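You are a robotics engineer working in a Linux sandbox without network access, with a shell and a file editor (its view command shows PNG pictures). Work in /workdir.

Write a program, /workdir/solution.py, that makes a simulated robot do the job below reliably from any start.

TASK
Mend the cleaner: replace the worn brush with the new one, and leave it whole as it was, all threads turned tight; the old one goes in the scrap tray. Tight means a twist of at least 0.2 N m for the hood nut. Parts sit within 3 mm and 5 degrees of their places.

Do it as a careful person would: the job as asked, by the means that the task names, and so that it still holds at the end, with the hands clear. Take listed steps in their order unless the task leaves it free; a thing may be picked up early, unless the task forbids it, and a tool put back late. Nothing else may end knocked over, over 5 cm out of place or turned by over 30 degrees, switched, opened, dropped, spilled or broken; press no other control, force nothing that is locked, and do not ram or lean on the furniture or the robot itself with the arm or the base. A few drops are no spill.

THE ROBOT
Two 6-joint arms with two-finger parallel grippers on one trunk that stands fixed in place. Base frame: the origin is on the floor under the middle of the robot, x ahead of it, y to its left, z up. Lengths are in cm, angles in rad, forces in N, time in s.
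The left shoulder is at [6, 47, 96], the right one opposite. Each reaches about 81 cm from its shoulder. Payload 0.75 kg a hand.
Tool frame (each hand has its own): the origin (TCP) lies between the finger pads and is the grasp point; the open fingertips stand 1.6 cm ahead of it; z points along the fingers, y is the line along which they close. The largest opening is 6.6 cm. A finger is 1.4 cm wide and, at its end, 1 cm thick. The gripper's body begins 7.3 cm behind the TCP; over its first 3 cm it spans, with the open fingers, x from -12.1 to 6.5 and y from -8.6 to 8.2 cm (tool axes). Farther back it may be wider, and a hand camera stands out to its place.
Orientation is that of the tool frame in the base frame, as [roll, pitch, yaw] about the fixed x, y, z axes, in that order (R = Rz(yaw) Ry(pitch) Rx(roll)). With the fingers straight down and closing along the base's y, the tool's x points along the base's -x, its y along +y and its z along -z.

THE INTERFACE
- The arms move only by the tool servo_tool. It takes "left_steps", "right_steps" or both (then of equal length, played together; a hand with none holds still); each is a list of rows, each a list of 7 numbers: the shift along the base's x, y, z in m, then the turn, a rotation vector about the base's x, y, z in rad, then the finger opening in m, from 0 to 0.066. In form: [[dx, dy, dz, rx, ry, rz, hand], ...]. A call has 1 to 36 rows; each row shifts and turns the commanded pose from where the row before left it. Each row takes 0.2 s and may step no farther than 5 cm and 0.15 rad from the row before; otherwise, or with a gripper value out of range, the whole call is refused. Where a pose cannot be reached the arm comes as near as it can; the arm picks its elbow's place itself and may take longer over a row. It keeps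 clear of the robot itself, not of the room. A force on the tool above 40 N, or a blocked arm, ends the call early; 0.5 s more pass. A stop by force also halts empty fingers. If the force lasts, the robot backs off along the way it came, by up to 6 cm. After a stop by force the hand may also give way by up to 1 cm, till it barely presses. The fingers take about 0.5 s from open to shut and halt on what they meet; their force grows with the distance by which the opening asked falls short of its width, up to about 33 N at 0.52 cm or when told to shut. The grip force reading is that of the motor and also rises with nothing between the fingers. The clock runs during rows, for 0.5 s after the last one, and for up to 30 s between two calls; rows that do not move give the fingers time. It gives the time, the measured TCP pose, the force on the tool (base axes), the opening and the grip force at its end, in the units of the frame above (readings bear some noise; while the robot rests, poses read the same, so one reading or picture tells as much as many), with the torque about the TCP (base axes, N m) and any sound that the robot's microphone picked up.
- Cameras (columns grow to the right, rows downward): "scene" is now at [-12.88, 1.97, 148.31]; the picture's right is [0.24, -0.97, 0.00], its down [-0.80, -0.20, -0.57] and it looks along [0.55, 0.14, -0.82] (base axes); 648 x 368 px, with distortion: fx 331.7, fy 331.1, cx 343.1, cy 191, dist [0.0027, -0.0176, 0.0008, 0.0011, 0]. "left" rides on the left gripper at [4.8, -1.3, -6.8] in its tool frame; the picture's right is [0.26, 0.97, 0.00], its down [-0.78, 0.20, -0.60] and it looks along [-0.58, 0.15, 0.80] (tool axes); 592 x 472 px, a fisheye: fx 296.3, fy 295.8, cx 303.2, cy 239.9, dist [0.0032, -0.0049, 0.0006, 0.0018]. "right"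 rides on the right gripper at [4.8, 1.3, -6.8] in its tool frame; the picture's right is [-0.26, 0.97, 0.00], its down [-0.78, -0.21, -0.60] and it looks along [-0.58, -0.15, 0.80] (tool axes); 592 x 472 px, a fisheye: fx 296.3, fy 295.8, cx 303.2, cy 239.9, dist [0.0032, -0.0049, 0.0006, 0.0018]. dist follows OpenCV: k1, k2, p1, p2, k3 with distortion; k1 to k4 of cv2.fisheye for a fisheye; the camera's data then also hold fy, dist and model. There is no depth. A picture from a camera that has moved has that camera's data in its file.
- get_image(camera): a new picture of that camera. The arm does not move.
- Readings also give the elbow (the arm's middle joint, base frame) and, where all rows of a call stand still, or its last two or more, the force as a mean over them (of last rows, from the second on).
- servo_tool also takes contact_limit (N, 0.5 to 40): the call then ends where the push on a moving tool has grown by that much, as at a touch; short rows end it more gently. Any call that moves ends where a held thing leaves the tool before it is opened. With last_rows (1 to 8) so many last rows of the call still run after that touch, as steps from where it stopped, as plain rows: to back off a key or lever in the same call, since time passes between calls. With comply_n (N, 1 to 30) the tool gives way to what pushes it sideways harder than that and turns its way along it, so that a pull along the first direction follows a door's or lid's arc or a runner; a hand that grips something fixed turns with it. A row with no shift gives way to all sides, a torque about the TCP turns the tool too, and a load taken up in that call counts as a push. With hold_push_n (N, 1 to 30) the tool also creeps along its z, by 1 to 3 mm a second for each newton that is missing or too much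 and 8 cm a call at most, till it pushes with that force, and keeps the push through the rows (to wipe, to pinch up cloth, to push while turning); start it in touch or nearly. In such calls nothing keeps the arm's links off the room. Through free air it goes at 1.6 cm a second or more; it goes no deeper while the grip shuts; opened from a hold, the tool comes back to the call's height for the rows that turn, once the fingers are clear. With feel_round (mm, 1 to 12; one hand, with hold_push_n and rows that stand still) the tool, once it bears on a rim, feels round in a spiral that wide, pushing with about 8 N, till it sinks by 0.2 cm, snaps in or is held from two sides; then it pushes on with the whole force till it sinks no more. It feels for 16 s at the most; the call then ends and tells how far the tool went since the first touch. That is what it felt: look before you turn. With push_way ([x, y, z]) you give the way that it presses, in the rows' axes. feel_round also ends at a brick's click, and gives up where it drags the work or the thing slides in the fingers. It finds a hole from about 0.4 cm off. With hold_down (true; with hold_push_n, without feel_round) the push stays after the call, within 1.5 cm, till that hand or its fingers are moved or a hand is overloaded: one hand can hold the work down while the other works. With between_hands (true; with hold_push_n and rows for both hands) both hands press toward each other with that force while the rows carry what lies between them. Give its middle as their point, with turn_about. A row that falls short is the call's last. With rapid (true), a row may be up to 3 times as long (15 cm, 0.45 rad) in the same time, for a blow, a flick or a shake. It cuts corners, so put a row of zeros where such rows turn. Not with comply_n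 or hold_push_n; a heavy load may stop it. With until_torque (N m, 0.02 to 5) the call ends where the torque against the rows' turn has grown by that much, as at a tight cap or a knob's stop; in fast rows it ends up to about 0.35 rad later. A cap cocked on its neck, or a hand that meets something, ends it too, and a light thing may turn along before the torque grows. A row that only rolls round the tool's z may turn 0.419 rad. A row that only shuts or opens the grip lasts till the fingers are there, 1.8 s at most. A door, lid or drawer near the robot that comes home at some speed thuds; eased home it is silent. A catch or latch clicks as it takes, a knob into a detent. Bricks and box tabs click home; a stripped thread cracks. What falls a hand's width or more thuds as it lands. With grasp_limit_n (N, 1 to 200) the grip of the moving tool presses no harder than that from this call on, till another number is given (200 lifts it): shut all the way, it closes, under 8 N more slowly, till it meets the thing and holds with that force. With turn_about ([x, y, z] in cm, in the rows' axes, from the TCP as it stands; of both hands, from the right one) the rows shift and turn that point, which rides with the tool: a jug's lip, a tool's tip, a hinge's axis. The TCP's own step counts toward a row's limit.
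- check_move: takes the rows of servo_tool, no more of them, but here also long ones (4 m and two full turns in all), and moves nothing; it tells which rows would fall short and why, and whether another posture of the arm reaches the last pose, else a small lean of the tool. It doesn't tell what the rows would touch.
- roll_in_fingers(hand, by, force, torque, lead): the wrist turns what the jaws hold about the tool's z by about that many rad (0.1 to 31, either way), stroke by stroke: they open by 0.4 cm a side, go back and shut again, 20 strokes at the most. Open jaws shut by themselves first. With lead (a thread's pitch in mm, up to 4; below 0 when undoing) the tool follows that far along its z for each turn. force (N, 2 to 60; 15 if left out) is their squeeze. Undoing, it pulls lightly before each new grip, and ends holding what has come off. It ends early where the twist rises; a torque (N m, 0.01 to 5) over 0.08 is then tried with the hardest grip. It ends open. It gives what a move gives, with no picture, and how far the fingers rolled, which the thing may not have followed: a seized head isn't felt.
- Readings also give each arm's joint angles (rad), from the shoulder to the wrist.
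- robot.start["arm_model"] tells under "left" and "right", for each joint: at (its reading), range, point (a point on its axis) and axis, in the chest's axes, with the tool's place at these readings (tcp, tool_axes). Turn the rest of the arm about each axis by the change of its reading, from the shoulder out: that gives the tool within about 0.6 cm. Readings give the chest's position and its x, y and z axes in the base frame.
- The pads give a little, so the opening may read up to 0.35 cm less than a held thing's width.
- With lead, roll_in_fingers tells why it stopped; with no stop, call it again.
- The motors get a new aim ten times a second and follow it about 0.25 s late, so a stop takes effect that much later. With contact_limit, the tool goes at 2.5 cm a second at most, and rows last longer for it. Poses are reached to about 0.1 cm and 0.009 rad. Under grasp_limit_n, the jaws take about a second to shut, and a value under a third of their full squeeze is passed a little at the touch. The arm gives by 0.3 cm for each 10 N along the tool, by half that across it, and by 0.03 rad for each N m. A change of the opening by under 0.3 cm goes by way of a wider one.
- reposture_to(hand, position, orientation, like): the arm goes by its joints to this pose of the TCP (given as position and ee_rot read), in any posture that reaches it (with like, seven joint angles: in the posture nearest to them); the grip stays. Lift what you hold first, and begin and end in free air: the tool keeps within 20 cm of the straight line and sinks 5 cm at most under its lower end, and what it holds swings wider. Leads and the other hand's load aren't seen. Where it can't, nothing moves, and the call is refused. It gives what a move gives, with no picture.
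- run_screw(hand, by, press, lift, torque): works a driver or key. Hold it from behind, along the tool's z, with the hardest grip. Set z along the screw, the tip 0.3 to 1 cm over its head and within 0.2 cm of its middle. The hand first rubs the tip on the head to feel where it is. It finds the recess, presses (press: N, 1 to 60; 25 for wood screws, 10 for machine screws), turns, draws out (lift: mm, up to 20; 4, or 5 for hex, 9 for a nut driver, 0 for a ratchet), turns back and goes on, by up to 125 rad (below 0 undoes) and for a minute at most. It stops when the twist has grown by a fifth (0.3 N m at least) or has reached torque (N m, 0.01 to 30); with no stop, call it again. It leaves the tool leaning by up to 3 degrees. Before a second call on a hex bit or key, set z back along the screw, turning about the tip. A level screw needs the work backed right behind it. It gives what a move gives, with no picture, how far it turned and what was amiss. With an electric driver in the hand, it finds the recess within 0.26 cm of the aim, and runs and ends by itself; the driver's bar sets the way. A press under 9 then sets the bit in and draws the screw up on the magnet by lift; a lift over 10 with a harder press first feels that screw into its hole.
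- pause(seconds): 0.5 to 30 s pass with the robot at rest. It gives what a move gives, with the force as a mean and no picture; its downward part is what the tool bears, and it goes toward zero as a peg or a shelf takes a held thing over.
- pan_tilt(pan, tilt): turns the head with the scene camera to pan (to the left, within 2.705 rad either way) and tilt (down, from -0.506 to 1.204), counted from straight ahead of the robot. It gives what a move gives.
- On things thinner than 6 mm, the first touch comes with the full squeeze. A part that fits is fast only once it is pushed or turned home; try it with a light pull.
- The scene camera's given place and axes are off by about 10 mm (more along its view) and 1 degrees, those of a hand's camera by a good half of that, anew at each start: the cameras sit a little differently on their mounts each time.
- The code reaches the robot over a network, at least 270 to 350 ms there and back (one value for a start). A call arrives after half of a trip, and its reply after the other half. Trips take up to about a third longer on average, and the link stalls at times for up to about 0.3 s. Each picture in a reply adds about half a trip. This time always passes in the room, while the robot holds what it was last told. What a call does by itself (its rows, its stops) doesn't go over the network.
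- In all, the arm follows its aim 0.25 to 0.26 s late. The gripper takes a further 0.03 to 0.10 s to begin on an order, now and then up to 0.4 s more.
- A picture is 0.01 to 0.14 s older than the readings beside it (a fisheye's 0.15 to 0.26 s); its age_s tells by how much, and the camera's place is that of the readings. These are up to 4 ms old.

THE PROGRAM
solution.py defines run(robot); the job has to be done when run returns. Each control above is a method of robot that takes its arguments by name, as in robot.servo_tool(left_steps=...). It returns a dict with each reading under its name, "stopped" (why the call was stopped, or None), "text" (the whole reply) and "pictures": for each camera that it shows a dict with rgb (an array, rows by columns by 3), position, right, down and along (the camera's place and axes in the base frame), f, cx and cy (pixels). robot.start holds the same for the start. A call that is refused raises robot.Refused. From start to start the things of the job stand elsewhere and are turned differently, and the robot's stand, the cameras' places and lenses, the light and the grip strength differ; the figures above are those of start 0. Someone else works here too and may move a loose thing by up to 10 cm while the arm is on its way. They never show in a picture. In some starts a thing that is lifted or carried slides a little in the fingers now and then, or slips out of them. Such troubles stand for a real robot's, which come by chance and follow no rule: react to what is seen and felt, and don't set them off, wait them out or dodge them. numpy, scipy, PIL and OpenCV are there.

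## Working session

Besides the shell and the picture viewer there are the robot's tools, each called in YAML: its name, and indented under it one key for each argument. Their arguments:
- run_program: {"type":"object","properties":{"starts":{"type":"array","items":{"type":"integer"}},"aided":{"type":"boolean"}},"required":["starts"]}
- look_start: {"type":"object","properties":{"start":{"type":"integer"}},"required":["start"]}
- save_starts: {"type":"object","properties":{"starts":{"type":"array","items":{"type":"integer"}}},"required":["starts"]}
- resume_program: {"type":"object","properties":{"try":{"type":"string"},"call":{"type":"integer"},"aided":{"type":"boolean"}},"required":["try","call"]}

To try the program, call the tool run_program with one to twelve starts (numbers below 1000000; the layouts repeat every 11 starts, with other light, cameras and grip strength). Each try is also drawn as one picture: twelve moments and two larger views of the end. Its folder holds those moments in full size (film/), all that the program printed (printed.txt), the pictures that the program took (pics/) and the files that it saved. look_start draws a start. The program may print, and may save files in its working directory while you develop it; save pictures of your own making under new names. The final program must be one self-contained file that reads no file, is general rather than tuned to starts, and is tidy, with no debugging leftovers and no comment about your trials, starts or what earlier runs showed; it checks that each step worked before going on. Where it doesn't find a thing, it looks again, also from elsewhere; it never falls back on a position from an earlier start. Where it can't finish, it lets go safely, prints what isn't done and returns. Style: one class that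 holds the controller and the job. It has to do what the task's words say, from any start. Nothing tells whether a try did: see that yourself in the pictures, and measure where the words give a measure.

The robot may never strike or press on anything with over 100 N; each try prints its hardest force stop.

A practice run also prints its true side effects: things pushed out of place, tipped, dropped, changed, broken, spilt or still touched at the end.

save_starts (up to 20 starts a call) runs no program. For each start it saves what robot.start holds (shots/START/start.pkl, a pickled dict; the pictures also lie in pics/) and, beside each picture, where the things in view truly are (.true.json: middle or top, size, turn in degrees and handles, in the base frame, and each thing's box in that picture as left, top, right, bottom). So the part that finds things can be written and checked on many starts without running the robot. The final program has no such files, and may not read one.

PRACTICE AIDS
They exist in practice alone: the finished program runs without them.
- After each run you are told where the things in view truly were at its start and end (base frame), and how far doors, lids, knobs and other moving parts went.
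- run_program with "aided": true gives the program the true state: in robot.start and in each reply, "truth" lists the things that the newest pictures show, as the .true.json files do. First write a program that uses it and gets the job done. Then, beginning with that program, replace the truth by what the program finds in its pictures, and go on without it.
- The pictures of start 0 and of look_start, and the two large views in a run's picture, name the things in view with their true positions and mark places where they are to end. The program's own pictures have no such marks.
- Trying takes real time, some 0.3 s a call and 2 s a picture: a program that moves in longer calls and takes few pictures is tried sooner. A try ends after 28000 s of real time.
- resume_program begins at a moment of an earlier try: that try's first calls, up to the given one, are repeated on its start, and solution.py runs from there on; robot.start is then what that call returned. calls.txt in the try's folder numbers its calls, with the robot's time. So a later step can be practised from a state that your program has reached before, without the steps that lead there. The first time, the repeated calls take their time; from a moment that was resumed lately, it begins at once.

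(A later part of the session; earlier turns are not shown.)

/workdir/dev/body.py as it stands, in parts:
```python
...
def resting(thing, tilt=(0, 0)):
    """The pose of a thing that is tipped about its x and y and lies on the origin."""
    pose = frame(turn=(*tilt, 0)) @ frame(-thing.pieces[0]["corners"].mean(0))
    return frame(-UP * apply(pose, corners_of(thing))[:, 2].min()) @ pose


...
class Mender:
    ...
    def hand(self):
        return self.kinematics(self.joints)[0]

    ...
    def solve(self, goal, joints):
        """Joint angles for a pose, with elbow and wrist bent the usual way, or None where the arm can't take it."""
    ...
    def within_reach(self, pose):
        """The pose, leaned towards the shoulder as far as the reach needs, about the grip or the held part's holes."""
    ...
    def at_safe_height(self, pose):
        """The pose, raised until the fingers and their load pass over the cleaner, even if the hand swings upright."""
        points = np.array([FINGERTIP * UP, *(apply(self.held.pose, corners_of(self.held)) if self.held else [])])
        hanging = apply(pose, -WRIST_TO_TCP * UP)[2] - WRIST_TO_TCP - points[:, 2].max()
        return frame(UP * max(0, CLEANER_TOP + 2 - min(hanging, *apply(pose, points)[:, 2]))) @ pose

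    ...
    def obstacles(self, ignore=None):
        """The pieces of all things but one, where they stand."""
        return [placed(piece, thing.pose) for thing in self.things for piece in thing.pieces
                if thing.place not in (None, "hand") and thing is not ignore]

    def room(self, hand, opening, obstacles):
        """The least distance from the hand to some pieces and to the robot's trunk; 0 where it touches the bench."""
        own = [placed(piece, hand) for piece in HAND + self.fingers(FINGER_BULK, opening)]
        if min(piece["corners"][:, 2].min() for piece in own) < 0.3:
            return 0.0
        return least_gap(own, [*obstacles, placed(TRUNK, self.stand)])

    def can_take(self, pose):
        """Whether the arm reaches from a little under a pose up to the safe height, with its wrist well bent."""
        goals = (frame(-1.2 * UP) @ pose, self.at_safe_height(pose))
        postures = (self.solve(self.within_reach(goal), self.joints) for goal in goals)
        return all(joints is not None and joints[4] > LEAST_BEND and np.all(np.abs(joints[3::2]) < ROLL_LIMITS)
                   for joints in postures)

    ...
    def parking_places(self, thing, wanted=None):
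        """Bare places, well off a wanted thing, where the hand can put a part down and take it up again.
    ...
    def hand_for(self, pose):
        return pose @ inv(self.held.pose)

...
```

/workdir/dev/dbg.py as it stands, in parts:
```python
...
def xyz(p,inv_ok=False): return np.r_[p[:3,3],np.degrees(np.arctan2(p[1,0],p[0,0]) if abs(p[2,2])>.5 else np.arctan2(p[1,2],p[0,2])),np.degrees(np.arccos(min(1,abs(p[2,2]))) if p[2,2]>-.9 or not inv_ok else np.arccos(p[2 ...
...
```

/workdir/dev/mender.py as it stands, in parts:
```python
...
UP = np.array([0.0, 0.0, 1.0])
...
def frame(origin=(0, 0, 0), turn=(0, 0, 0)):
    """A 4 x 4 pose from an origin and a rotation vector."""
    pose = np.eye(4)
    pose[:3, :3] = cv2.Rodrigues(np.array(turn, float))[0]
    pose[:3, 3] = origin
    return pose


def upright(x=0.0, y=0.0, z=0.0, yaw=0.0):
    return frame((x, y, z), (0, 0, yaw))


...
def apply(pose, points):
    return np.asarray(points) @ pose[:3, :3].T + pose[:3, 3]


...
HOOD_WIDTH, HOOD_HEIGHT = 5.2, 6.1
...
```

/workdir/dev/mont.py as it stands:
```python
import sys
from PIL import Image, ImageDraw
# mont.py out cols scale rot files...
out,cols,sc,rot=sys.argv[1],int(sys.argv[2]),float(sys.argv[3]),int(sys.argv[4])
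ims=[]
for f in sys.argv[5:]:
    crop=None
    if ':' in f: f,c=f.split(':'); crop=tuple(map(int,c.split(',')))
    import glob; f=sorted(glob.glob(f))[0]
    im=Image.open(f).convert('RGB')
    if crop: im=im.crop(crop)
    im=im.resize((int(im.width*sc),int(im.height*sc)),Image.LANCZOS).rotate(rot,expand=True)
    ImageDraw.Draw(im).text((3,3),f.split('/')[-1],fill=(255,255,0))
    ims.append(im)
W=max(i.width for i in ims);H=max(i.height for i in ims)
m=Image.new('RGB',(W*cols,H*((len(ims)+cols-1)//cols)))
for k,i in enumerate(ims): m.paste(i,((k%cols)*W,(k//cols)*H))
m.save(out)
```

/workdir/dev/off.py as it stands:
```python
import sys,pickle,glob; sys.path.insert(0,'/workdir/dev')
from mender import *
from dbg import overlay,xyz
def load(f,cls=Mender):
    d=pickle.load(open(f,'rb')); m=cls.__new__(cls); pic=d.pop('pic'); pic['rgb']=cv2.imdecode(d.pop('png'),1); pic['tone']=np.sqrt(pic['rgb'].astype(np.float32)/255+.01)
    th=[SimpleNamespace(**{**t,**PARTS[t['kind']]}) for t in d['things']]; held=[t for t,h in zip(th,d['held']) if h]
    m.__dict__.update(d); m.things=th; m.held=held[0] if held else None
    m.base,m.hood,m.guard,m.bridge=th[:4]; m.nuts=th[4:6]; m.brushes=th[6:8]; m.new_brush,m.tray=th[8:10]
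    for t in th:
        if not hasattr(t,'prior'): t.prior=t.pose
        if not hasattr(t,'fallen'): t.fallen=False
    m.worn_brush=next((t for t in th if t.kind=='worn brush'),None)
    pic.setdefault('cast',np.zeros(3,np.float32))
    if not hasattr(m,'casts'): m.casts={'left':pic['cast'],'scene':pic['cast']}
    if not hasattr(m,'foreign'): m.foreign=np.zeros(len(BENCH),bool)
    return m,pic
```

```bash
cd /workdir; f() { dev/sl $1 $2 $3 190 | grep -vE "search|try |spot (nut|guard|tray|brush)" | grep -vE "TRUE (worn|fitted|bearing|new|scrap|hood nut|splash)"; }; f 054_start8 367 400 | cut -c1-190; echo; f 054_start5 219 275 | cut -c1-170
```

```text
[367 1158.2] look m=0.79 hand [0.54 15.27 8.1 0.37 0.78] corr [-0.01 0.01 -0.03] 0.1deg
[367 1158.2] spot hood True astray m=0.86 [1.03 12.01 2.67 90.37 89.98]
[368 1161.9] move 3 [0.63 15.09 7.56 0.37 0.69] err [0.12 0.05 -0.03] F [0.6 0. -1.3] gap 6.62
[369 1164.3] move 4 [0.63 15.06 5.21 0.37 0.69] err [0.14 -0.1 1.62] F [-7.2 4.9 27.4] gap 6.58
[370 1164.3] !! servo_tool stopped in row 7 (left hand): the force on the tool passed its limit at 40 N (the readings are from after the stop); the commanded pose is now the measured one []
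[370 1164.3] TRUE brush hood [(0.99, 15.27, 2.6, -180.0, 90)]
[370 1166.4] move 4 [0.63 15.06 5.21 0.37 0.69] err [0.17 -0.07 1.68] F [-2.9 1.4 5.9] gap 6.57
[370 1166.4] MISHAP Trying again: stopped in row 7 (left hand): the force on the tool passed its limit at 40 N (the readings are from after the stop); the commanded pose is now the measured 
[372 1168.6] fingers 6.6 () 6.57 0.6 [0.71 14.97 6.89 0.54 0.9 ]
[373 1172.0] push 9 [0.71 14.97 16.2 0.54 0.9 ] err [-0.04 0.29 -0.33] F [-0.7 0. -1. ] gap 6.61
[373 1172.0] > pick hood
[373 1172.0] > find hood
[374 1176.3] move 13 [1.01 15.06 16.2 180. 0. ] err [-0.09 0.32 -0.43] F [-1. 0.7 -2.8] gap 6.61
[375 1176.3] look m=0.80 hand [0.94 15.36 15.81 179.79 0.11] corr [0.02 -0.02 0.03] 0.2deg
[375 1176.3] spot hood True astray m=0.94 [1.05 12.22 2.63 90.37 89.87]
[375 1176.3] > tell_top hood
[376 1181.8] move 13 [0.97 24.27 16.2 90.37 0. ] err [-0. -0.31 0.17] F [1.8 -1.9 0.8] gap 6.61
[377 1181.8] look m=0.87 hand [0.97 23.97 16.34 90.28 0.71] corr [0. 0.01 -0.03] 0.3deg
[377 1181.8] spot hood True astray m=0.77 [1.05 12.22 2.61 90.58 89.11]
[378 1216.2] move 12 [0.65 15.35 16.2 0.59 0.95] err [0.18 0.11 -0.21] F [1.1 -0.7 -2.3] gap 6.61
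[379 1219.1] move 6 [0.65 15.35 8.05 0.59 0.95] err [-0.03 -0.15 -0.03] F [4.3 -3.2 -2.1] gap 6.61
[380 1219.1] look m=0.81 hand [0.59 15.21 7.98 0.57 0.71] corr [-0.03 0. -0.04] 0.1deg
[380 1219.1] spot hood True astray m=0.86 [1.06 11.97 2.6 90.41 89.99]
[381 1222.7] move 3 [0.66 15.05 7.49 0.41 0.58] err [-0.08 0.15 -0.04] F [-3.1 1.2 -1.9] gap 6.61
[382 1225.2] move 4 [0.66 15.02 5.15 0.41 0.58] err [-0.06 -0.05 1.63] F [-9.5 6.8 31.1] gap 6.61
[383 1225.2] !! servo_tool stopped in row 6 (left hand): the force on the tool passed its limit at 44 N (the readings are from after the stop); the commanded pose is now the measured one []
[383 1227.1] move 4 [0.66 15.02 5.15 0.41 0.58] err [-0.08 -0. 1.67] F [-2.5 1.3 5.9] gap 6.6
[383 1227.1] MISHAP Trying again: stopped in row 6 (left hand): the force on the tool passed its limit at 44 N (the readings are from after the stop); the commanded pose is now the measured 
[385 1229.3] fingers 6.6 () 6.6 1.0 [0.57 15.05 6.82 0.34 0.56]
[386 1232.7] push 9 [0.57 15.05 16.2 0.34 0.56] err [-0.06 0.27 -0.1 ] F [-1.2 1.3 -0.8] gap 6.59
[386 1232.7] > pick hood
[386 1232.7] > find hood
[387 1237.1] move 13 [1.04 15.02 16.2 180. 0. ] err [0.14 0.28 -0.36] F [-0.1 0. -2.5] gap 6.59
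[388 1237.1] look m=0.85 hand [1.18 15.32 15.87 179.9 0.31] corr [0.01 0.02 0.02] 0.1deg
[388 1237.1] spot hood True astray m=0.94 [1.08 12.14 2.64 90.29 89.79]
[388 1237.1] > tell_top hood
[389 1243.1] move 13 [1.02 24.19 16.2 90.29 0. ] err [-0.06 -0.29 0.24] F [1.9 -1.7 2.9] gap 6.59
[390 1243.1] look m=0.88 hand [0.96 23.87 16.47 90.15 0.82] corr [-0. -0.03 0.03] 0.2deg
[390 1243.1] spot hood True astray m=0.82 [1.09 12.2 2.64 90.55 89.08]
[391 1277.5] move 12 [0.69 15.33 16.2 0.56 0.99] err [0. 0.25 -0.24] F [-0.8 0. -2.6] gap 6.59
[392 1280.4] move 6 [0.69 15.33 8.08 0.56 0.99] err [0.03 -0.12 -0.18] F [1.1 -1.4 -3.2] gap 6.59
[393 1280.4] look m=0.83 hand [0.69 15.19 7.93 0.31 0.8 ] corr [-0.03 -0.02 0.02] 0.1deg
[393 1280.4] spot hood True astray m=0.86 [1.06 11.94 2.63 90.51 90. ]
[394 1284.0] move 3 [0.66 15.03 7.53 0.51 0.63] err [-0.1 0.07 -0.07] F [-4.2 2.4 -2.2] gap 6.59
[395 1284.0] TRUE brush hood [(0.99, 15.13, 2.6, -179.0, 90)]
[395 1286.4] move 4 [0.66 14.99 5.18 0.51 0.63] err [0.06 -0.11 -0.01] F [1.9 -1.2 -1.6] gap 6.59
[396 1286.4] TRUE brush hood [(0.99, 14.85, 2.6, -179.0, 90)]
[396 1287.8] fingers 0 (10,) 6.06 8.7 [0.68 14.91 5.12 0.79 0.54]
[397 1287.8] TRUE brush hood [(0.92, 15.06, 17.1, -179.0, 90)]
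[397 1291.9] push 12 [0.68 14.91 19.77 0.79 0.54] err [-0.1 0.16 -0.21] F [-1.9 2.4 -2.3] gap 6.06
[398 1291.9] look m=0.81 hand [0.58 15.07 19.53 0.88 0.69] corr [-0. -0.01 -0.02] 0.1deg held m=0.76 [0.23 3.06 2.5 ] [-89.92 -0.38 -0.15] at [0.88 12.03 17.02 90.74 89.54]
[398 1291.9] > park hood
[399 1291.9] > put_down
[400 1291.9] TRUE brush hood [(0.78, 13.93, 31.1, 0.0, 22)]
[400 1303.9] move 25 [1.26 16.29 31.91 -90.37 67.01] err [-0.01 -0.01 0.08] F [-1.9 1.1 0.2] gap 6.06

[219 514.4] look m=0.50 hand [0.33 -0.9 13.66 179.98 5.67] corr [0. 0. 0.] 0.0deg held m=0.85 [0.42 0.06 5.64] [-0.44 0.17 -0.11] at [-0.01 -1.4 8.03 0.07 5.21]
[220 514.4] TRUE brush hood [(0.14, -0.71, 8.7, 0.0, 26)]
[220 516.7] fingers 6.6 () 6.6 0.0 [0.36 -0.88 13.54 -179.97 5.56]
[221 519.2] push 4 [0.36 -0.85 16.29 -179.94 7.25] err [0.03 0.04 0.21] F [14.5 -10. 3.3] gap 6.6
[221 519.2] == scenario -0.9
[221 519.2] > pick hood
[221 519.2] > find hood
[222 519.2] look m=0.07 hand [0.39 -0.8 16.5 -179.92 7.74] corr [0. 0. 0.] 0.0deg
[222 519.2] spot hood True astray m=0.89 [0.11 0.73 6.02 -0. 26.98]
[223 532.4] move 4 [0.07 -0.48 19.66 -179.9 8.73] err [0.01 -0. -0.24] F [-3.1 2.6 -3.6] gap 6.6
[224 532.4] look m=0.75 hand [0.11 -0.47 19.4 -179.85 8.34] corr [0.02 0.01 -0.01] 0.0deg
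[224 532.4] spot hood True astray m=0.90 [0.17 0.72 5.95 -0. 27.11]
[224 532.4] > make_room hood
[224 532.4] > drag hood
[225 536.7] fingers 4.0 () 4.01 0.0 [0.15 -0.48 19.37 -179.84 8.51]
[226 540.8] move 12 [0.14 -5.99 17.06 89.97 22.03] err [0.01 0.06 0.04] F [-12.3 9.2 -4.1] gap 4.01
[227 543.2] move 4 [0.14 -6. 16.09 89.98 21.44] err [0. -0.07 0.19] F [4.9 -4. 0.4] gap 4.01
[228 543.2] look m=0.50 hand [0.14 -6.07 16.28 90. 21.84] corr [0. 0. 0.] 0.0deg
[228 543.2] spot hood True astray m=0.92 [0.15 0.76 5.96 0.01 26.85]
[229 546.6] move 4 [0.14 -6.01 14.89 89.98 20.76] err [0.02 0.07 0.41] F [-6.8 4.9 -1.5] gap 4.01
[230 548.9] move 3 [0.14 -6.01 14.89 89.98 20.76] err [-0.04 0.02 -0.06] F [13.3 -9.4 1. ] gap 4.01
[231 552.5] push 10 [0.15 -6.05 10.93 90. 18.95] err [-0.01 0.12 0.21] F [-14. 10. -1.7] gap 4.01
[232 555.0] push 4 [0.15 -5.28 10.94 90. 17.19] err [-0.04 0.05 0.01] F [-3.5 2.2 -0.6] gap 4.01
[233 558.5] push 8 [0.15 -3.31 13.05 90. 17.19] err [0.06 0.07 0.13] F [11.5 -7.9 0.4] gap 4.01
[234 563.0] push 13 [0.15 -4.1 18.22 90. 17.68] err [0.21 0.11 -0.28] F [17.3 -12.7 2.6] gap 4.01
[235 565.1] fingers 6.800000000000001 () 6.6 0.1 [0.19 -4.02 17.67 90.23 17.38]
[235 565.1] > find hood
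[236 569.3] move 12 [0.14 1.37 16.2 -180. 0.88] err [0.06 0.06 0.07] F [2.9 -1.8 0.1] gap 6.6
[237 569.3] look m=0.12 hand [0.2 1.43 16.27 -179.79 0.83] corr [0. 0. 0.] 0.0deg
[237 569.3] spot hood False astray m=0.00 [0.14 1.36 2.1 0.01 0. ]
[238 569.3] look m=0.11 hand [0.2 1.43 16.27 -179.79 0.83] corr [0. 0. 0.] 0.0deg
[238 569.3] spot hood False None m=0.00 [0.14 1.36 2.1 0.01 0. ]
[238 569.3] > scene_view
[239 606.0] move 10 [19.96 9.07 22. -179.94 4.01] err [0.21 0.11 -0.08] F [18.4 -5.4 3.4] gap 6.6
[240 606.0] fitc m=0.30 [-54.5 38.08 75.53]
[240 606.0] spot hood False None m=0.00 [0.14 1.36 2.1 0.01 0. ]
[241 633.6] move 8 [3.97 2.09 20.6 158.79 4.53] err [0.1 -0.1 -0.03] F [4.4 -3.7 -0.3] gap 6.6
[242 633.6] look m=0.30 hand [4.06 1.98 20.56 158.7 4.63] corr [0. 0. 0.] 0.0deg
[242 633.6] spot hood True astray m=0.83 [0.2 0.58 5.82 0.08 25.42]
[243 658.5] move 7 [0.18 -0.55 19.43 -179.9 8.78] err [-0.06 0.14 -0.05] F [1.8 0. -0.6] gap 6.6
[244 658.5] look m=0.80 hand [0.16 -0.43 19.39 -179.93 8.51] corr [0.04 -0.02 0.01] 0.1deg
[244 658.5] spot hood True astray m=0.92 [0.13 0.73 5.93 -0.09 27.16]
[244 658.5] > make_room hood
[244 658.5] > drag hood
[245 664.9] fingers 4.0 () 4.03 0.0 [0.16 -0.43 19.45 -179.81 8.57]
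[246 669.0] move 12 [0.09 -5.98 17.06 89.97 22. ] err [-0.21 0.08 -0.08] F [-11.5 7.7 -4.5] gap 4.03
[247 671.3] move 3 [0.09 -5.99 16.07 89.98 21.39] err [-0.19 -0.05 0.22] F [-13.9 9.3 -3.3] gap 4.03
[248 671.3] look m=0.50 hand [-0.09 -6.05 16.29 89.6 21.27] corr [0. 0. 0.] 0.0deg
[248 671.3] spot hood True astray m=0.89 [0.13 0.64 6.03 -0.05 26.71]
[249 674.8] move 3 [0.1 -6.01 14.88 89.98 20.72] err [-0.04 -0.07 0.69] F [-3.7 3.4 -0.4] gap 4.03
[250 677.1] move 3 [0.1 -6.01 14.88 89.98 20.72] err [-0.05 -0.06 0.31] F [-15.1 10.1 -3.2] gap 4.03
[251 681.0] push 11 [0.1 -6.04 10.91 90. 18.91] err [0.15 -0.14 0.13] F [8.2 -5.1 -0.5] gap 4.03
[252 683.6] push 4 [0.11 -5.28 10.92 90. 17.19] err [0.06 -0.05 -0.16] F [13.2 -9.6 0.4] gap 4.03
[253 683.6] TRUE brush hood [(-0.0, -0.0, 9.2, 0.0, 15)]
[253 687.1] push 9 [0.11 -3.31 13.05 90. 17.19] err [-0.08 -0.27 0.04] F [6.2 -6. -0.3] gap 4.03
[254 687.1] TRUE brush hood [(-0.0, -0.0, 9.2, 0.0, 12)]
[254 691.4] push 13 [0.11 -4.1 18.23 90. 17.67] err [0.08 0.1 0.15] F [-4.7 3.4 -1.5] gap 4.03
[255 692.7] fingers 6.800000000000001 () 6.58 0.2 [0.19 -4. 18.37 90.15 17.74]
[255 692.7] > find hood
[256 692.7] TRUE brush hood [(-0.0, -0.0, 9.2, 0.0, 13)]
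[256 696.6] move 11 [0.12 1.26 16.2 -180. 1.21] err [-0.15 -0.02 0.11] F [-7.1 5.6 -2.9] gap 6.58
[257 696.6] TRUE brush hood [(-0.07, -0.07, 9.2, 0.0, 12)]
[257 696.6] look m=0.08 hand [-0.03 1.24 16.31 -179.98 1.3 ] corr [0. 0. 0.] 0.0deg
[257 696.6] spot hood True astray m=0.85 [-0. 0.42 6.24 -0.34 11.1 ]
[258 696.6] TRUE brush hood [(-0.0, -0.0, 9.2, 0.0, 15)]
[258 720.1] move 4 [-0.04 -0.01 19.73 -179.93 7.48] err [0.09 -0.13 -0.41] F [12.1 -8.7 1.7] gap 6.58
[259 720.1] TRUE brush hood [(-0.0, -0.0, 9.2, 0.0, 13)]
[259 720.1] look m=0.73 hand [0.05 -0.12 19.3 179.99 7.42] corr [-0. 0.01 -0.02] 0.1deg
[259 720.1] spot hood True astray m=0.90 [0.16 0.52 6.19 -0.38 11.71]
[260 720.1] TRUE brush hood [(-0.0, -0.0, 9.2, 0.0, 14)]
[260 724.0] move 4 [0.29 -1. 16.73 178.31 11.07] err [-0.15 0.1 0.05] F [2.8 -2.8 -1.2] gap 6.58
[261 724.0] TRUE brush hood [(-0.0, -0.14, 9.2, 0.0, 12)]
[261 727.0] move 7 [0.29 -1.02 15.42 178.3 10.45] err [0.02 -0.03 -0.03] F [-11.2 8.7 -4.4] gap 6.58
[262 727.0] TRUE brush hood [(-0.0, -0.0, 9.2, 0.0, 14)]
[262 727.0] look m=0.50 hand [0.31 -1.05 15.39 178.17 10.53] corr [0. 0. 0.] 0.0deg
[262 727.0] spot hood True astray m=0.95 [0.14 0.56 6.19 -0.37 12.42]
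[263 727.0] TRUE brush hood [(-0.0, -0.14, 9.2, 0.0, 11)]
[263 731.4] move 7 [0.27 -0.93 14.82 178.2 10.15] err [0.03 0.03 -0. ] F [-12.2 10.3 -2.9] gap 6.58
[264 734.3] move 6 [0.28 -0.36 11.75 178.18 8.41] err [-0.11 -0.05 0.16] F [6.6 -6.8 0.9] gap 6.58
[265 734.3] TRUE brush hood [(-0.0, -0.0, 9.2, 0.0, 13)]
[265 736.0] fingers 0 (10,) 5.7 8.2 [0.17 -0.45 11.91 178.47 8.42]
[266 737.0] fingers 0 (10,) 5.7 8.1 [0.17 -0.45 11.91 178.47 8.42]
[266 737.0] MISHAP Trying again: the fingers missed the hood.
[267 737.0] TRUE brush hood [(-0.0, -0.14, 9.3, 0.0, 12)]
[268 738.2] TRUE brush hood [(0.0, -0.28, 9.0, -1.0, 20)]
[268 739.4] fingers 7.300000000000001 () 6.58 0.2 [0.18 -0.5 12. 178.51 8.45]
[269 739.4] TRUE brush hood [(0.07, -0.64, 8.7, 0.0, 26)]
[269 742.0] push 5 [0.17 -0.45 16.41 178.54 9.75] err [-0. -0.1 -0.44] F [18.2 -15. 1.8] gap 6.58
[269 742.0] > pick hood
[269 742.0] > find hood
[270 744.4] push 3 [0.17 -0.54 16.48 178.46 9.87] err [0.01 0.06 -0.46] F [-8. 5.2 -4.5] gap 6.58
[271 746.9] move 4 [0.09 0.06 19.74 -179.93 7.35] err [-0.1 0.06 0.36] F [4.7 -4.6 0.8] gap 6.58
[272 746.9] look m=0.67 hand [-0.04 0.11 20.12 -179.82 7.81] corr [-0.04 -0.02 0.02] 0.1deg
[272 746.9] spot hood True astray m=0.61 [0.18 0.63 5.89 0.09 25.71]
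[273 746.9] look m=0.14 hand [-0.04 0.11 20.12 -179.82 7.81] corr [0. 0. 0.] 0.0deg
[273 746.9] spot hood True astray m=0.88 [0.16 0.67 6.02 -0.11 27.02]
[274 784.5] move 3 [0.1 -0.53 19.68 -179.9 8.9 ] err [0.07 -0.06 -0.2 ] F [-2.8 2. -3.5] gap 6.58
[275 784.5] look m=0.80 hand [0.18 -0.57 19.47 -179.75 8.75] corr [0.01 0.01 -0.01] 0.0deg
[275 784.5] spot hood True astray m=0.91 [0.14 0.72 5.99 -0.08 27.15]
[275 784.5] > make_room hood
[275 784.5] > drag hood
```

```bash
cd /workdir; f() { dev/sl $1 $2 $3 190 | grep -vE "search|try |spot (nut|guard|tray|brush)" | grep -vE "TRUE (worn|fitted|bearing|new|scrap|hood nut|splash)" | grep -vE "^\[[0-9]+ [0-9.]+\] move"; }; grep -n "== scenario" runs/054_start3/log.txt runs/054_start10/log.txt; f 054_start3 322 385 | cut -c1-190;  python3 dev/mont.py /tmp/m.png 2 0.7 0 runs/054_start8/ov/0367.jpg runs/054_start8/ov/0364.jpg runs/054_start8/ov/0323.jpg runs/054_start8/ov/0380.jpg
```

```text
runs/054_start3/log.txt:308:[ 225  516.7] == scenario -0.9
runs/054_start3/log.txt:996:[ 351 1118.6] == scenario knock
runs/054_start10/log.txt:353:[ 241  563.8] == scenario -0.9
[322 1050.8] look m=0.90 hand [-6.96 10.89 16.27 179.93 0.09] corr [-0.01 0.02 -0.02] 0.0deg
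[322 1050.8] spot hood True bench m=0.97 [-6.99 10.87 0.06 0.26 0.17]
[325 1058.4] look m=0.86 hand [-6.71 10.47 9.48 -179.65 0.09] corr [0.02 -0.03 -0.01] 0.1deg
[325 1058.4] spot hood True bench m=0.94 [-6.98 10.86 0.09 0.35 0.21]
[331 1071.3] TRUE brush hood [(-7.0, 10.82, 3.1, 0.0, 0)]
[331 1073.4] fingers 0 (10,) 5.21 10.0 [-6.54 10.94 5.68 -179.66 0.25]
[332 1073.4] TRUE brush hood [(-7.07, 11.03, 17.7, 0.0, 0)]
[332 1077.5] push 12 [-6.54 10.94 20.22 -179.66 0.25] err [-0.08 0.07 0.19] F [3.4 -3.4 -0.5] gap 5.21
[333 1077.5] look m=0.92 hand [-6.63 11.03 20.38 -179.79 0.27] corr [-0.01 0.03 -0.02] 0.1deg held m=0.88 [0.42 0.01 5.63] [-0.07 0.06 -0.11] at [-7.04 11.02 14.75 0.32 0.21]
[333 1077.5] > park hood
[334 1077.5] > put_down
[335 1077.5] TRUE brush hood [(-7.07, 11.17, 17.7, 0.0, 0)]
[336 1082.1] TRUE brush hood [(-7.14, 10.96, 6.6, 0.0, 0)]
[337 1085.2] look m=0.85 hand [-6.62 10.97 9.24 179.78 0.18] corr [-0.01 -0.04 0.03] 0.1deg held m=0.88 [0.43 0.01 5.63] [-0.08 0.13 -0.12] at [-7.04 10.97 3.61 -0.1 0.13]
[338 1085.2] TRUE brush hood [(-7.0, 10.96, 3.1, 0.0, 0)]
[338 1089.8] push 9 [-6.59 10.99 5.23 179.88 0.15] err [0.08 0.06 0.41] F [-7.8 6.2 1.5] gap 5.21
[340 1091.0] TRUE brush hood [(-7.0, 10.96, 3.0, 0.0, 0)]
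[340 1092.3] fingers 6.800000000000001 () 6.59 0.1 [-6.56 10.98 5.72 -179.82 0.51]
[341 1095.8] push 9 [-6.56 10.98 16.2 -179.82 0.51] err [-0.06 0.14 0.25] F [-4.4 3.2 -1.1] gap 6.59
[342 1095.8] look m=0.82 hand [-6.62 11.12 16.43 -179.89 0.82] corr [-0. 0. -0.02] 0.0deg
[342 1095.8] spot hood True bench m=0.97 [-6.99 10.97 0.06 0.11 0.07]
[343 1098.3] fingers 3.0 () 3.0 0.0 [-6.61 11.05 16.48 -179.89 0.94]
[343 1098.3] touch [-6.98 6.27 7. 90.11 0. ]
[346 1104.8] look m=0.85 hand [-6.94 6.18 10.19 90.08 0.65] corr [-0.03 -0.02 0. ] 0.3deg
[348 1108.5] TRUE brush hood [(-7.0, 16.48, 2.6, 0.0, 90)]
[348 1114.4] push 21 [-6.99 13.92 9.09 90.11 0. ] err [-0.04 -0.33 0.3 ] F [2.4 -2.3 -1.3] gap 3.0
[349 1114.4] look m=0.83 hand [-7.04 13.66 9.28 90.01 0.54] corr [-0.01 0.06 -0.11] 0.2deg
[350 1118.6] push 7 [-7.04 13.66 16.2 90.01 0.54] err [-0.02 -0.1 0.29] F [-1.8 2.4 -0.4] gap 3.0
[351 1118.6] look m=0.86 hand [-7.04 13.55 16.49 89.94 1.19] corr [0.03 -0.01 -0. ] 0.1deg
[351 1118.6] == scenario knock
[351 1118.6] > pick hood
[352 1120.8] fingers 6.800000000000001 () 6.6 0.0 [-7.04 13.55 16.49 89.94 1.19]
[352 1120.8] > find hood
[353 1120.8] look m=0.85 hand [-7.03 13.54 16.47 89.98 1.28] corr [0.01 -0.01 -0.01] 0.1deg
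[353 1120.8] spot hood True astray m=0.95 [-6.96 19.57 2.64 -90.07 89.78]
[355 1142.7] look m=0.89 hand [-6.91 16.41 16.61 179.76 0.6 ] corr [-0.01 0.01 -0.02] 0.1deg
[355 1142.7] spot hood True astray m=0.94 [-6.95 19.59 2.63 -89.81 89.64]
[355 1142.7] > tell_top hood
[357 1148.4] look m=0.92 hand [-6.87 25.33 16.62 89.92 0.97] corr [-0. 0.01 -0.04] 0.2deg
[357 1148.4] spot hood True astray m=0.92 [-6.92 13.46 2.63 90.11 89.37]
[360 1156.7] look m=0.74 hand [-7.25 16.5 8.2 -0.14 0.69] corr [0.01 -0.06 0.06] 0.3deg
[360 1156.7] spot hood True astray m=0.86 [-6.91 13.45 2.62 89.66 89.9 ]
[363 1163.0] TRUE brush hood [(-7.0, 16.62, 2.6, 0.0, 90)]
[363 1164.4] fingers 0 (10,) 6.06 9.7 [-7.28 16.54 5.25 -0.63 0.54]
[364 1164.4] !! servo_tool stopped in row 11 (left hand): the held thing left the tool; the commanded pose is now the measured one []
[364 1164.4] TRUE brush hood [(-7.0, 15.49, 2.6, 2.0, 90)]
[364 1167.3] push 12 [-7.28 16.54 19.89 -0.63 0.54] err [-0.01 -0.17 -4.67] F [1.8 -1.3 3.9] gap 4.11
[364 1167.3] MISHAP Trying again: the hood left the fingers.
[366 1169.8] fingers 3.88 () 3.86 0.0 [-7.37 16.42 14.99 -0.63 0.94]
[367 1172.1] push 3 [-7.37 16.42 16.2 -0.63 0.94] err [-0.03 0.38 -0.57] F [-1.7 1.8 -1.7] gap 3.86
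[367 1172.1] > pick hood
[368 1173.4] fingers 7.699999999999999 () 6.57 0.0 [-7.4 16.8 15.63 -0.84 0.29]
[368 1173.4] > find hood
[369 1173.4] look m=0.88 hand [-7.4 16.86 15.59 -0.68 0.25] corr [-0. 0.06 -0.04] 0.2deg
[369 1173.4] spot hood True astray m=0.94 [-7.02 18.59 2.66 -88.04 89. ]
[370 1189.5] push 3 [-7.4 16.86 16.2 -0.68 0.25] err [-0.01 0.07 -0.47] F [3.7 -3. 0.7] gap 6.57
[372 1193.8] look m=0.88 hand [-6.98 15.92 15.38 -179.65 0.61] corr [-0.01 0.04 -0.04] 0.3deg
[372 1193.8] spot hood True astray m=0.93 [-7.05 18.57 2.55 -88.19 89.94]
[372 1193.8] > tell_top hood
[373 1197.4] push 3 [-6.98 15.92 16.2 -179.65 0.61] err [-0.03 -0.01 -0.02] F [-0.9 0.2 0. ] gap 6.57
[375 1201.5] look m=0.92 hand [-7.28 24.44 16.29 91.68 1.1 ] corr [0. -0.01 -0.05] 0.1deg
[375 1201.5] spot hood True astray m=0.96 [-6.85 12.48 2.62 91.84 89.22]
[378 1209.8] look m=0.74 hand [-7.32 15.52 7.65 1.32 0.18] corr [0. -0.07 0.1 ] 0.4deg
[378 1209.8] spot hood True astray m=0.83 [-6.82 12.48 2.61 91.23 89.71]
[380 1224.1] TRUE brush hood [(-7.0, 15.63, 2.6, 2.0, 90)]
[380 1225.6] fingers 0 (10,) 6.04 9.3 [-7.19 15.66 5.2 1.17 0.3 ]
[381 1225.6] TRUE brush hood [(-6.86, 15.77, 17.1, 2.0, 90)]
[381 1229.6] push 12 [-7.19 15.66 19.83 1.17 0.3 ] err [0.04 0.1 -0.13] F [-3.1 1.8 -2.9] gap 6.04
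[382 1229.6] look m=0.91 hand [-7.13 15.82 19.68 1.29 0.77] corr [0.02 0.05 -0.02] 0.3deg held m=0.78 [0.17 3.07 2.63] [-0.05 127.64 126.78] at [-6.88 12.79 17.01 91.33 89.65]
[382 1229.6] > park hood
[383 1229.6] > put_down
[383 1229.6] MISHAP Trying again: the hand has no room to put the hood down.
[383 1229.6] > park hood
[384 1229.6] TRUE brush hood [(-6.86, 15.77, 17.2, 2.0, 90)]
[384 1229.6] > put_down
[384 1229.6] MISHAP Trying again: the hand has no room to put the hood down.
[384 1229.6] > park hood
[385 1229.6] TRUE brush hood [(-6.93, 15.7, 17.2, 2.0, 90)]
[385 1229.6] > put_down
[385 1229.6] MISHAP Trying again: the hand has no room to put the hood down.
[385 1229.6] > park hood
```

View /tmp/m.png

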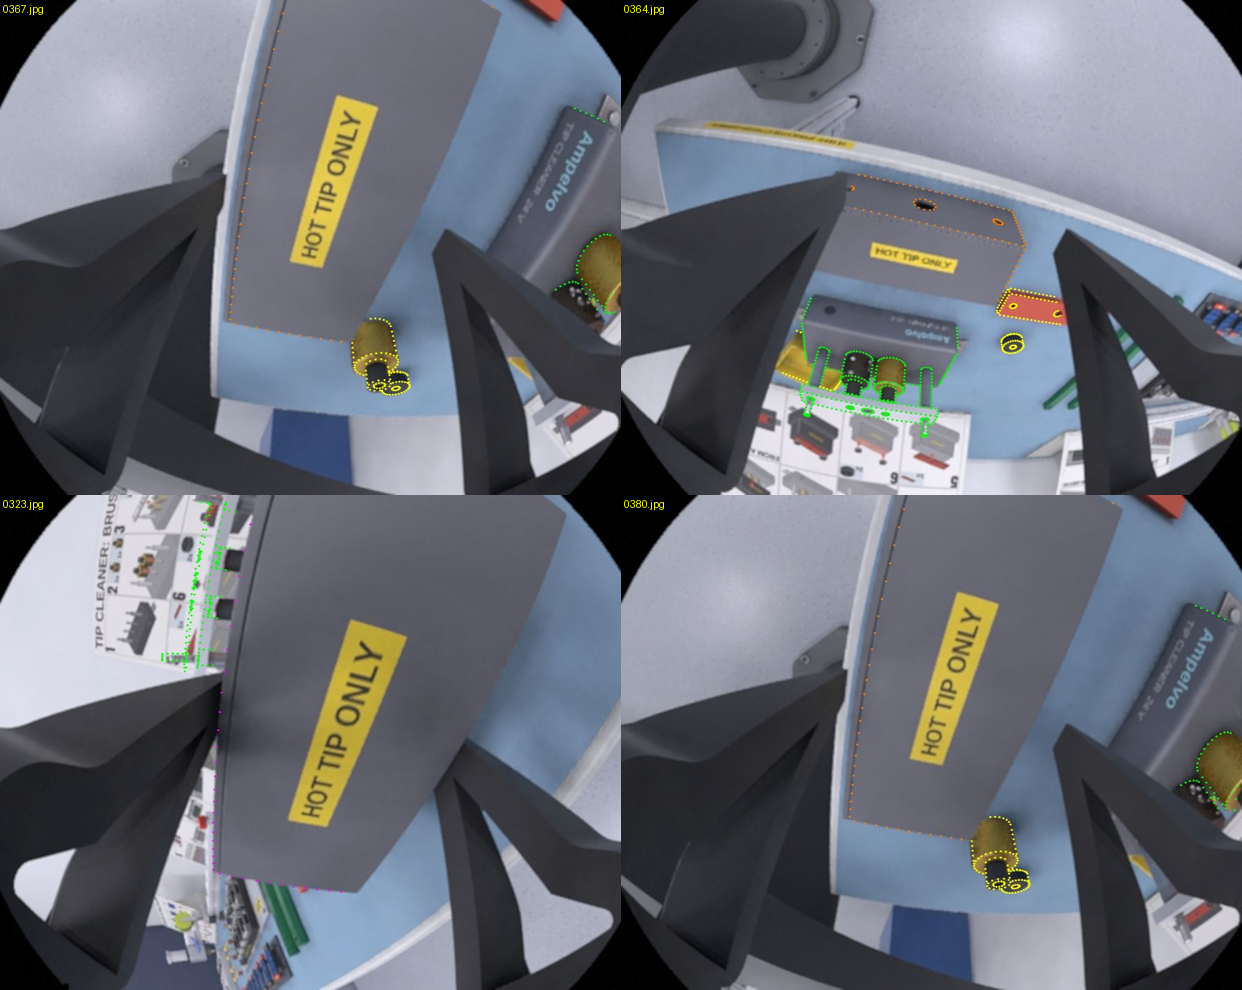

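```bash
cd /workdir/dev; cat > /tmp/t.py <<'EOF'
import os; os.environ['OMP_NUM_THREADS']='1'
import time,sys; sys.path.insert(0,'/workdir/dev')
from off import *
np.set_printoptions(precision=2,suppress=True,linewidth=200)
m,pic=load('/workdir/runs/054_start3/ov/0384.pkl'); h=m.hood; h.width=HOOD_HEIGHT
for t in m.things: print(t.kind,t.place,xyz(t.pose))
print(apply(m.stand,m.pivots[1]), m.joints)
obs=m.obstacles()
P=list(islice(m.parking_places(h),0,2000))
print(len(P))
def test(p,verbose):
    for yaw,tl in product((0,np.pi),(.4,-.4)):
        pose=frame(.7*UP)@p@upright(yaw=yaw)@resting(h,(tl,0)); hand=m.hand_for(pose)
        if -hand[2,2]<.3: continue
        qs=[m.solve(m.within_reach(g),m.joints) for g in (frame(-1.2*UP)@hand,m.at_safe_height(hand))]
        if verbose: print(xyz(p),hand[:3,2],'room %.2f'%m.room(m.within_reach(hand),7.7,obs),*qs)
        if m.room(m.within_reach(hand),7.7,obs)>.1 and m.can_take(hand): return True
for p in P[:200:25]: test(p,1)
print([(i,*xyz(p)[[0,1,3]].round().tolist()) for i,p in enumerate(P) if i%5==0 and test(p,0)])
EOF
python3 /tmp/t.py; cd ..; f() { dev/sl $1 $2 $3 190 | grep -vE "search|try |spot (nut|guard|tray|brush)" | grep -vE "TRUE (worn|fitted|bearing|new|scrap|hood nut|splash)" | grep -vE "^\[[0-9]+ [0-9.]+\] (move|look|push)"; };  f 054_start10 241 470 | cut -c1-120 | head -120
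```

```text
base fixed [-0.  0. -0. -0.  0.]
hood hand [  0.17   3.07   2.63 -90.04  89.61]
guard bench [14.93 12.02 -0.08  0.03  0.24]
bridge cleaner [-0.01 -0.05  9.33 -0.16  0.01]
nut bench [ 3.88 14.85  0.04  0.01  0.07]
nut bench [-17.8   11.11   0.03   0.03   0.06]
brush cleaner [-1.74 -0.1   4.43 -0.    0.01]
brush cleaner [ 1.73  0.03  4.39 -0.    0.02]
brush bench [ 3.85  8.97 -0.13 -0.4   0.22]
tray bench [-13.54   0.54   0.07  16.85   0.58]
[-11.59  51.92  22.01] [ 0.67  0.1   1.87 -0.03  1.13 -1.69]
130
[-7. 11.  0.  0.  0.] [ 0.    0.92 -0.38] room -1.66 None None
[-7. 11.  0.  0.  0.] [-0.   -0.92 -0.38] room -3.24 [ 0.57  0.67  2.57  2.89  1.21 -1.61] [ 0.57 -0.43  2.41  1.57  0.15 -0.13]
[-7. 13.  0.  0.  0.] [ 0.    0.92 -0.38] room -1.81 None None
[-7. 13.  0.  0.  0.] [-0.   -0.92 -0.38] room -4.65 [ 0.54  0.68  2.63  2.87  1.28 -1.63] [ 0.54 -0.5   2.46  1.46  0.17 -0.03]
[-6. 15.  0.  0.  0.] [ 0.    0.92 -0.38] room -3.89 None None
[-6. 15.  0.  0.  0.] [-0.   -0.92 -0.38] room -5.35 [ 0.46  0.69  2.68  2.8   1.34 -1.66] [ 0.46 -0.57  2.5   1.38  0.25  0.02]
[-12. -11.   0.   0.   0.] [ 0.    0.92 -0.38] room 3.37 [ 0.8   1.04  0.66 -0.02  1.13 -1.59] [ 0.81  0.59  0.66 -0.05  1.18 -1.61]
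[-12. -13.   0.   0.   0.] [ 0.    0.92 -0.38] room 3.63 [ 0.8   1.04  0.66 -0.02  1.03 -1.59] [ 0.81  0.61  0.66 -0.05  1.08 -1.61]
[-17. -16.   0.   0.   0.] [ 0.    0.92 -0.38] room 7.21 [ 0.83  1.06  0.66  0.12  0.87 -1.48] [ 0.67  0.7   0.67  0.63  0.98 -1.11]
[(75, -12.0, -11.0, 0.0), (80, -16.0, -11.0, 0.0), (90, -6.0, -13.0, 0.0), (95, -9.0, -13.0, 0.0), (100, -12.0, -13.0, 0.0), (105, -8.0, -14.0, 0.0), (110, -12.0, -14.0, 0.0), (115, -17.0, -14.0, 0.0), (120, -15.0, -15.0, 0.0), (125, -17.0, -16.0, 0.0)]
[241 563.8] == scenario -0.9
[241 563.8] > pick hood
[241 563.8] > find hood
[242 563.8] spot hood False None m=0.00 [-0.03 -1.37 7.8 -0.19 5.35]
[242 563.8] > scene_view
[244 583.5] fitc m=0.33 [-57.41 38.43 73.74]
[244 583.5] spot hood False None m=0.00 [-0.03 -1.37 7.8 -0.19 5.35]
[246 605.1] spot hood True astray m=0.92 [0.27 0.63 5.81 -0.04 26.79]
[248 618.9] spot hood True astray m=0.88 [0.12 0.72 6.01 -0.16 27.19]
[248 618.9] > make_room hood
[248 618.9] > drag hood
[249 625.1] fingers 4.0 () 3.99 0.1 [0.25 -0.54 19.49 -179.85 8.91]
[252 631.7] spot hood True astray m=0.92 [0.18 0.77 5.96 -0.05 26.9 ]
[256 642.2] TRUE brush hood [(0.14, -0.71, 8.7, 0.0, 26)]
[258 651.2] fingers 6.800000000000001 () 6.59 0.1 [0.15 -3.98 18.09 90.29 17.81]
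[258 651.2] > find hood
[260 655.1] spot hood False astray m=0.00 [0.18 1.38 2.05 -0.05 0. ]
[261 655.1] spot hood False None m=0.00 [0.18 1.38 2.05 -0.05 0. ]
[261 655.1] > scene_view
[263 704.6] fitc m=0.33 [-57.69 38.6 73.9 ]
[263 704.6] spot hood False None m=0.00 [0.18 1.38 2.05 -0.05 0. ]
[265 733.0] spot hood True astray m=0.92 [0.15 0.74 5.72 -0.01 27.03]
[267 748.4] spot hood True astray m=0.89 [0.16 0.74 5.92 -0.15 27.28]
[267 748.4] > make_room hood
[267 748.4] > drag hood
[268 754.5] fingers 4.0 () 4.0 0.1 [-0.01 -0.43 18.92 -179.84 8.26]
[271 761.3] spot hood True astray m=0.88 [0.12 0.85 5.84 -0.07 27.03]
[277 780.7] fingers 6.800000000000001 () 6.58 0.0 [0.18 -4.1 18.55 90.06 18.21]
[277 780.7] > find hood
[279 784.7] spot hood False astray m=0.00 [0.12 1.43 2.15 -0.07 0. ]
[280 784.7] spot hood False None m=0.00 [0.12 1.43 2.15 -0.07 0. ]
[280 784.7] > scene_view
[282 832.4] fitc m=0.33 [-57.64 38.68 73.89]
[282 832.4] spot hood False None m=0.00 [0.12 1.43 2.15 -0.07 0. ]
[284 861.0] spot hood True astray m=0.92 [0.2 0.76 5.73 0.07 27.03]
[286 876.0] spot hood True astray m=0.86 [0.19 0.73 5.99 -0.14 27.25]
[286 876.0] > make_room hood
[286 876.0] > drag hood
[287 882.3] fingers 4.0 () 3.99 0.0 [0.09 -0.43 19.19 179.87 8.51]
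[290 889.0] spot hood True astray m=0.91 [0.21 0.75 5.99 -0.07 26.84]
[296 908.1] fingers 6.800000000000001 () 6.57 0.1 [0.19 -4.13 18.17 90.1 18.28]
[296 908.1] > find hood
[298 912.0] spot hood False astray m=0.00 [0.2 1.35 2.08 -0.07 0. ]
[299 912.0] spot hood False None m=0.00 [0.2 1.35 2.08 -0.07 0. ]
[299 912.0] > scene_view
[301 959.8] fitc m=0.33 [-57.39 38.57 73.98]
[301 959.8] spot hood False None m=0.00 [0.2 1.35 2.08 -0.07 0. ]
[303 987.0] spot hood True astray m=0.90 [0.22 0.71 5.76 0. 26.83]
[305 1001.1] spot hood True astray m=0.90 [0.11 0.72 6.01 -0.17 27.24]
[305 1001.1] > make_room hood
[305 1001.1] > drag hood
[306 1007.0] fingers 4.0 () 4.01 0.1 [0.13 -0.54 19.34 179.99 8.66]
[309 1013.5] spot hood True astray m=0.91 [0.17 0.75 6.01 -0.09 26.77]
[315 1032.6] fingers 6.800000000000001 () 6.59 0.1 [0.05 -4.06 18.13 90.08 17.7 ]
[315 1032.6] > find hood
[317 1036.5] spot hood False astray m=0.00 [0.16 1.36 2.06 -0.09 0. ]
[318 1036.5] spot hood False None m=0.00 [0.16 1.36 2.06 -0.09 0. ]
[318 1036.5] > scene_view
[320 1079.1] fitc m=0.33 [-57.49 38.64 73.99]
[320 1079.1] spot hood False None m=0.00 [0.16 1.36 2.06 -0.09 0. ]
[322 1105.5] spot hood True astray m=0.92 [0.24 0.65 5.74 0.03 26.8 ]
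[324 1119.1] spot hood True astray m=0.89 [0.14 0.73 5.98 -0.15 27.22]
[324 1119.1] > make_room hood
[324 1119.1] > drag hood
[325 1124.8] fingers 4.0 () 4.01 0.1 [0.09 -0.6 19. -179.71 8.56]
[328 1131.5] spot hood True astray m=0.95 [0.21 0.7 5.99 -0.13 26.73]
[333 1149.1] MISHAP Trying again: the hand has no room at the hood.
[335 1151.4] fingers 4.0 () 4.01 0.0 [0.38 -4.28 18.23 90.03 18.48]
[335 1151.4] > pick hood
[336 1152.7] fingers 6.800000000000001 () 6.6 0.0 [0.3 -4.24 17.76 90.16 18.35]
[336 1152.7] > find hood
[338 1156.9] spot hood False astray m=0.00 [0.2 1.31 2.09 -0.13 0. ]
[339 1156.9] spot hood False None m=0.00 [0.2 1.31 2.09 -0.13 0. ]
[339 1156.9] > scene_view
[341 1201.3] fitc m=0.33 [-57.47 38.57 74.01]
[341 1201.3] spot hood False None m=0.00 [0.2 1.31 2.09 -0.13 0. ]
[343 1225.2] spot hood True astray m=0.91 [0.21 0.67 5.74 -0. 26.81]
[345 1239.2] spot hood True astray m=0.90 [0.1 0.74 5.95 -0.15 27.25]
[345 1239.2] > make_room hood
[345 1239.2] > drag hood
[346 1245.4] fingers 4.0 () 4.01 0.0 [0.12 -0.62 19.42 -179.95 8.88]
[349 1252.2] spot hood True astray m=0.86 [0.15 0.67 5.97 -0.05 26.65]
[353 1262.4] TRUE brush hood [(0.0, -0.71, 8.7, 0.0, 26)]
[355 1271.5] fingers 6.800000000000001 () 6.61 0.1 [0.2 -4.15 18. 90.29 17.84]
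[355 1271.5] > find hood
[357 1275.4] spot hood False astray m=0.00 [0.15 1.27 2.11 -0.05 0. ]
[358 1275.4] spot hood False None m=0.00 [0.15 1.27 2.11 -0.05 0. ]
[358 1275.4] > scene_view
[360 1316.0] fitc m=0.33 [-57.44 38.68 74.14]
[360 1316.0] spot hood False None m=0.00 [0.15 1.27 2.11 -0.05 0. ]
[362 1337.9] spot hood True astray m=0.92 [0.06 0.59 5.81 -0.03 26.65]
[364 1351.0] spot hood True astray m=0.90 [0. 0.72 5.97 -0.19 27.18]
[364 1351.0] > make_room hood
[364 1351.0] > drag hood
[365 1356.8] fingers 4.0 () 4.0 0.0 [0.27 -0.66 19.26 -179.51 8.71]
[368 1363.4] spot hood True astray m=0.88 [0. 0.73 5.97 -0.05 26.81]
[374 1382.6] fingers 6.800000000000001 () 6.61 0.1 [0.1 -4.14 18.78 89.96 18.28]
[374 1382.6] > find hood
[376 1386.5] spot hood False astray m=0.00 [0. 1.33 2.09 -0.05 0. ]
[377 1386.5] spot hood False None m=0.00 [0. 1.33 2.09 -0.05 0. ]
[377 1386.5] > scene_view
[379 1434.4] fitc m=0.36 [-57.45 38.74 74.23]
[379 1434.4] spot hood False None m=0.00 [0. 1.33 2.09 -0.05 0. ]
[381 1458.4] spot hood True astray m=0.85 [0.13 0.47 5.64 0.04 24.91]
[383 1471.2] spot hood True astray m=0.90 [0.04 0.72 5.99 -0.16 27.16]
[383 1471.2] > make_room hood
[383 1471.2] > drag hood
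[384 1476.7] fingers 4.0 () 3.98 0.1 [0.05 -0.75 19.52 -179.96 9.22]
[387 1483.5] spot hood True astray m=0.91 [0.02 0.69 5.97 -0.08 26.7 ]
[394 1504.7] fingers 6.800000000000001 () 6.61 0.0 [0.14 -4.08 18.57 89.92 18. ]
[394 1504.7] > find hood
[396 1508.6] spot hood False astray m=0.00 [0.01 1.3 2.07 -0.08 0. ]
[397 1508.6] spot hood False None m=0.00 [0.01 1.3 2.07 -0.08 0. ]
[397 1508.6] > scene_view
[399 1554.6] fitc m=0.35 [-57.42 38.7 74.2 ]
[399 1554.6] spot hood False None m=0.00 [0.01 1.3 2.07 -0.08 0. ]
[401 1578.2] spot hood True astray m=0.92 [0.07 0.59 5.76 -0.06 26.72]
[403 1591.4] spot hood True astray m=0.88 [0.01 0.72 6.05 -0.16 27.2 ]
[403 1591.4] > make_room hood
[403 1591.4] > drag hood
```

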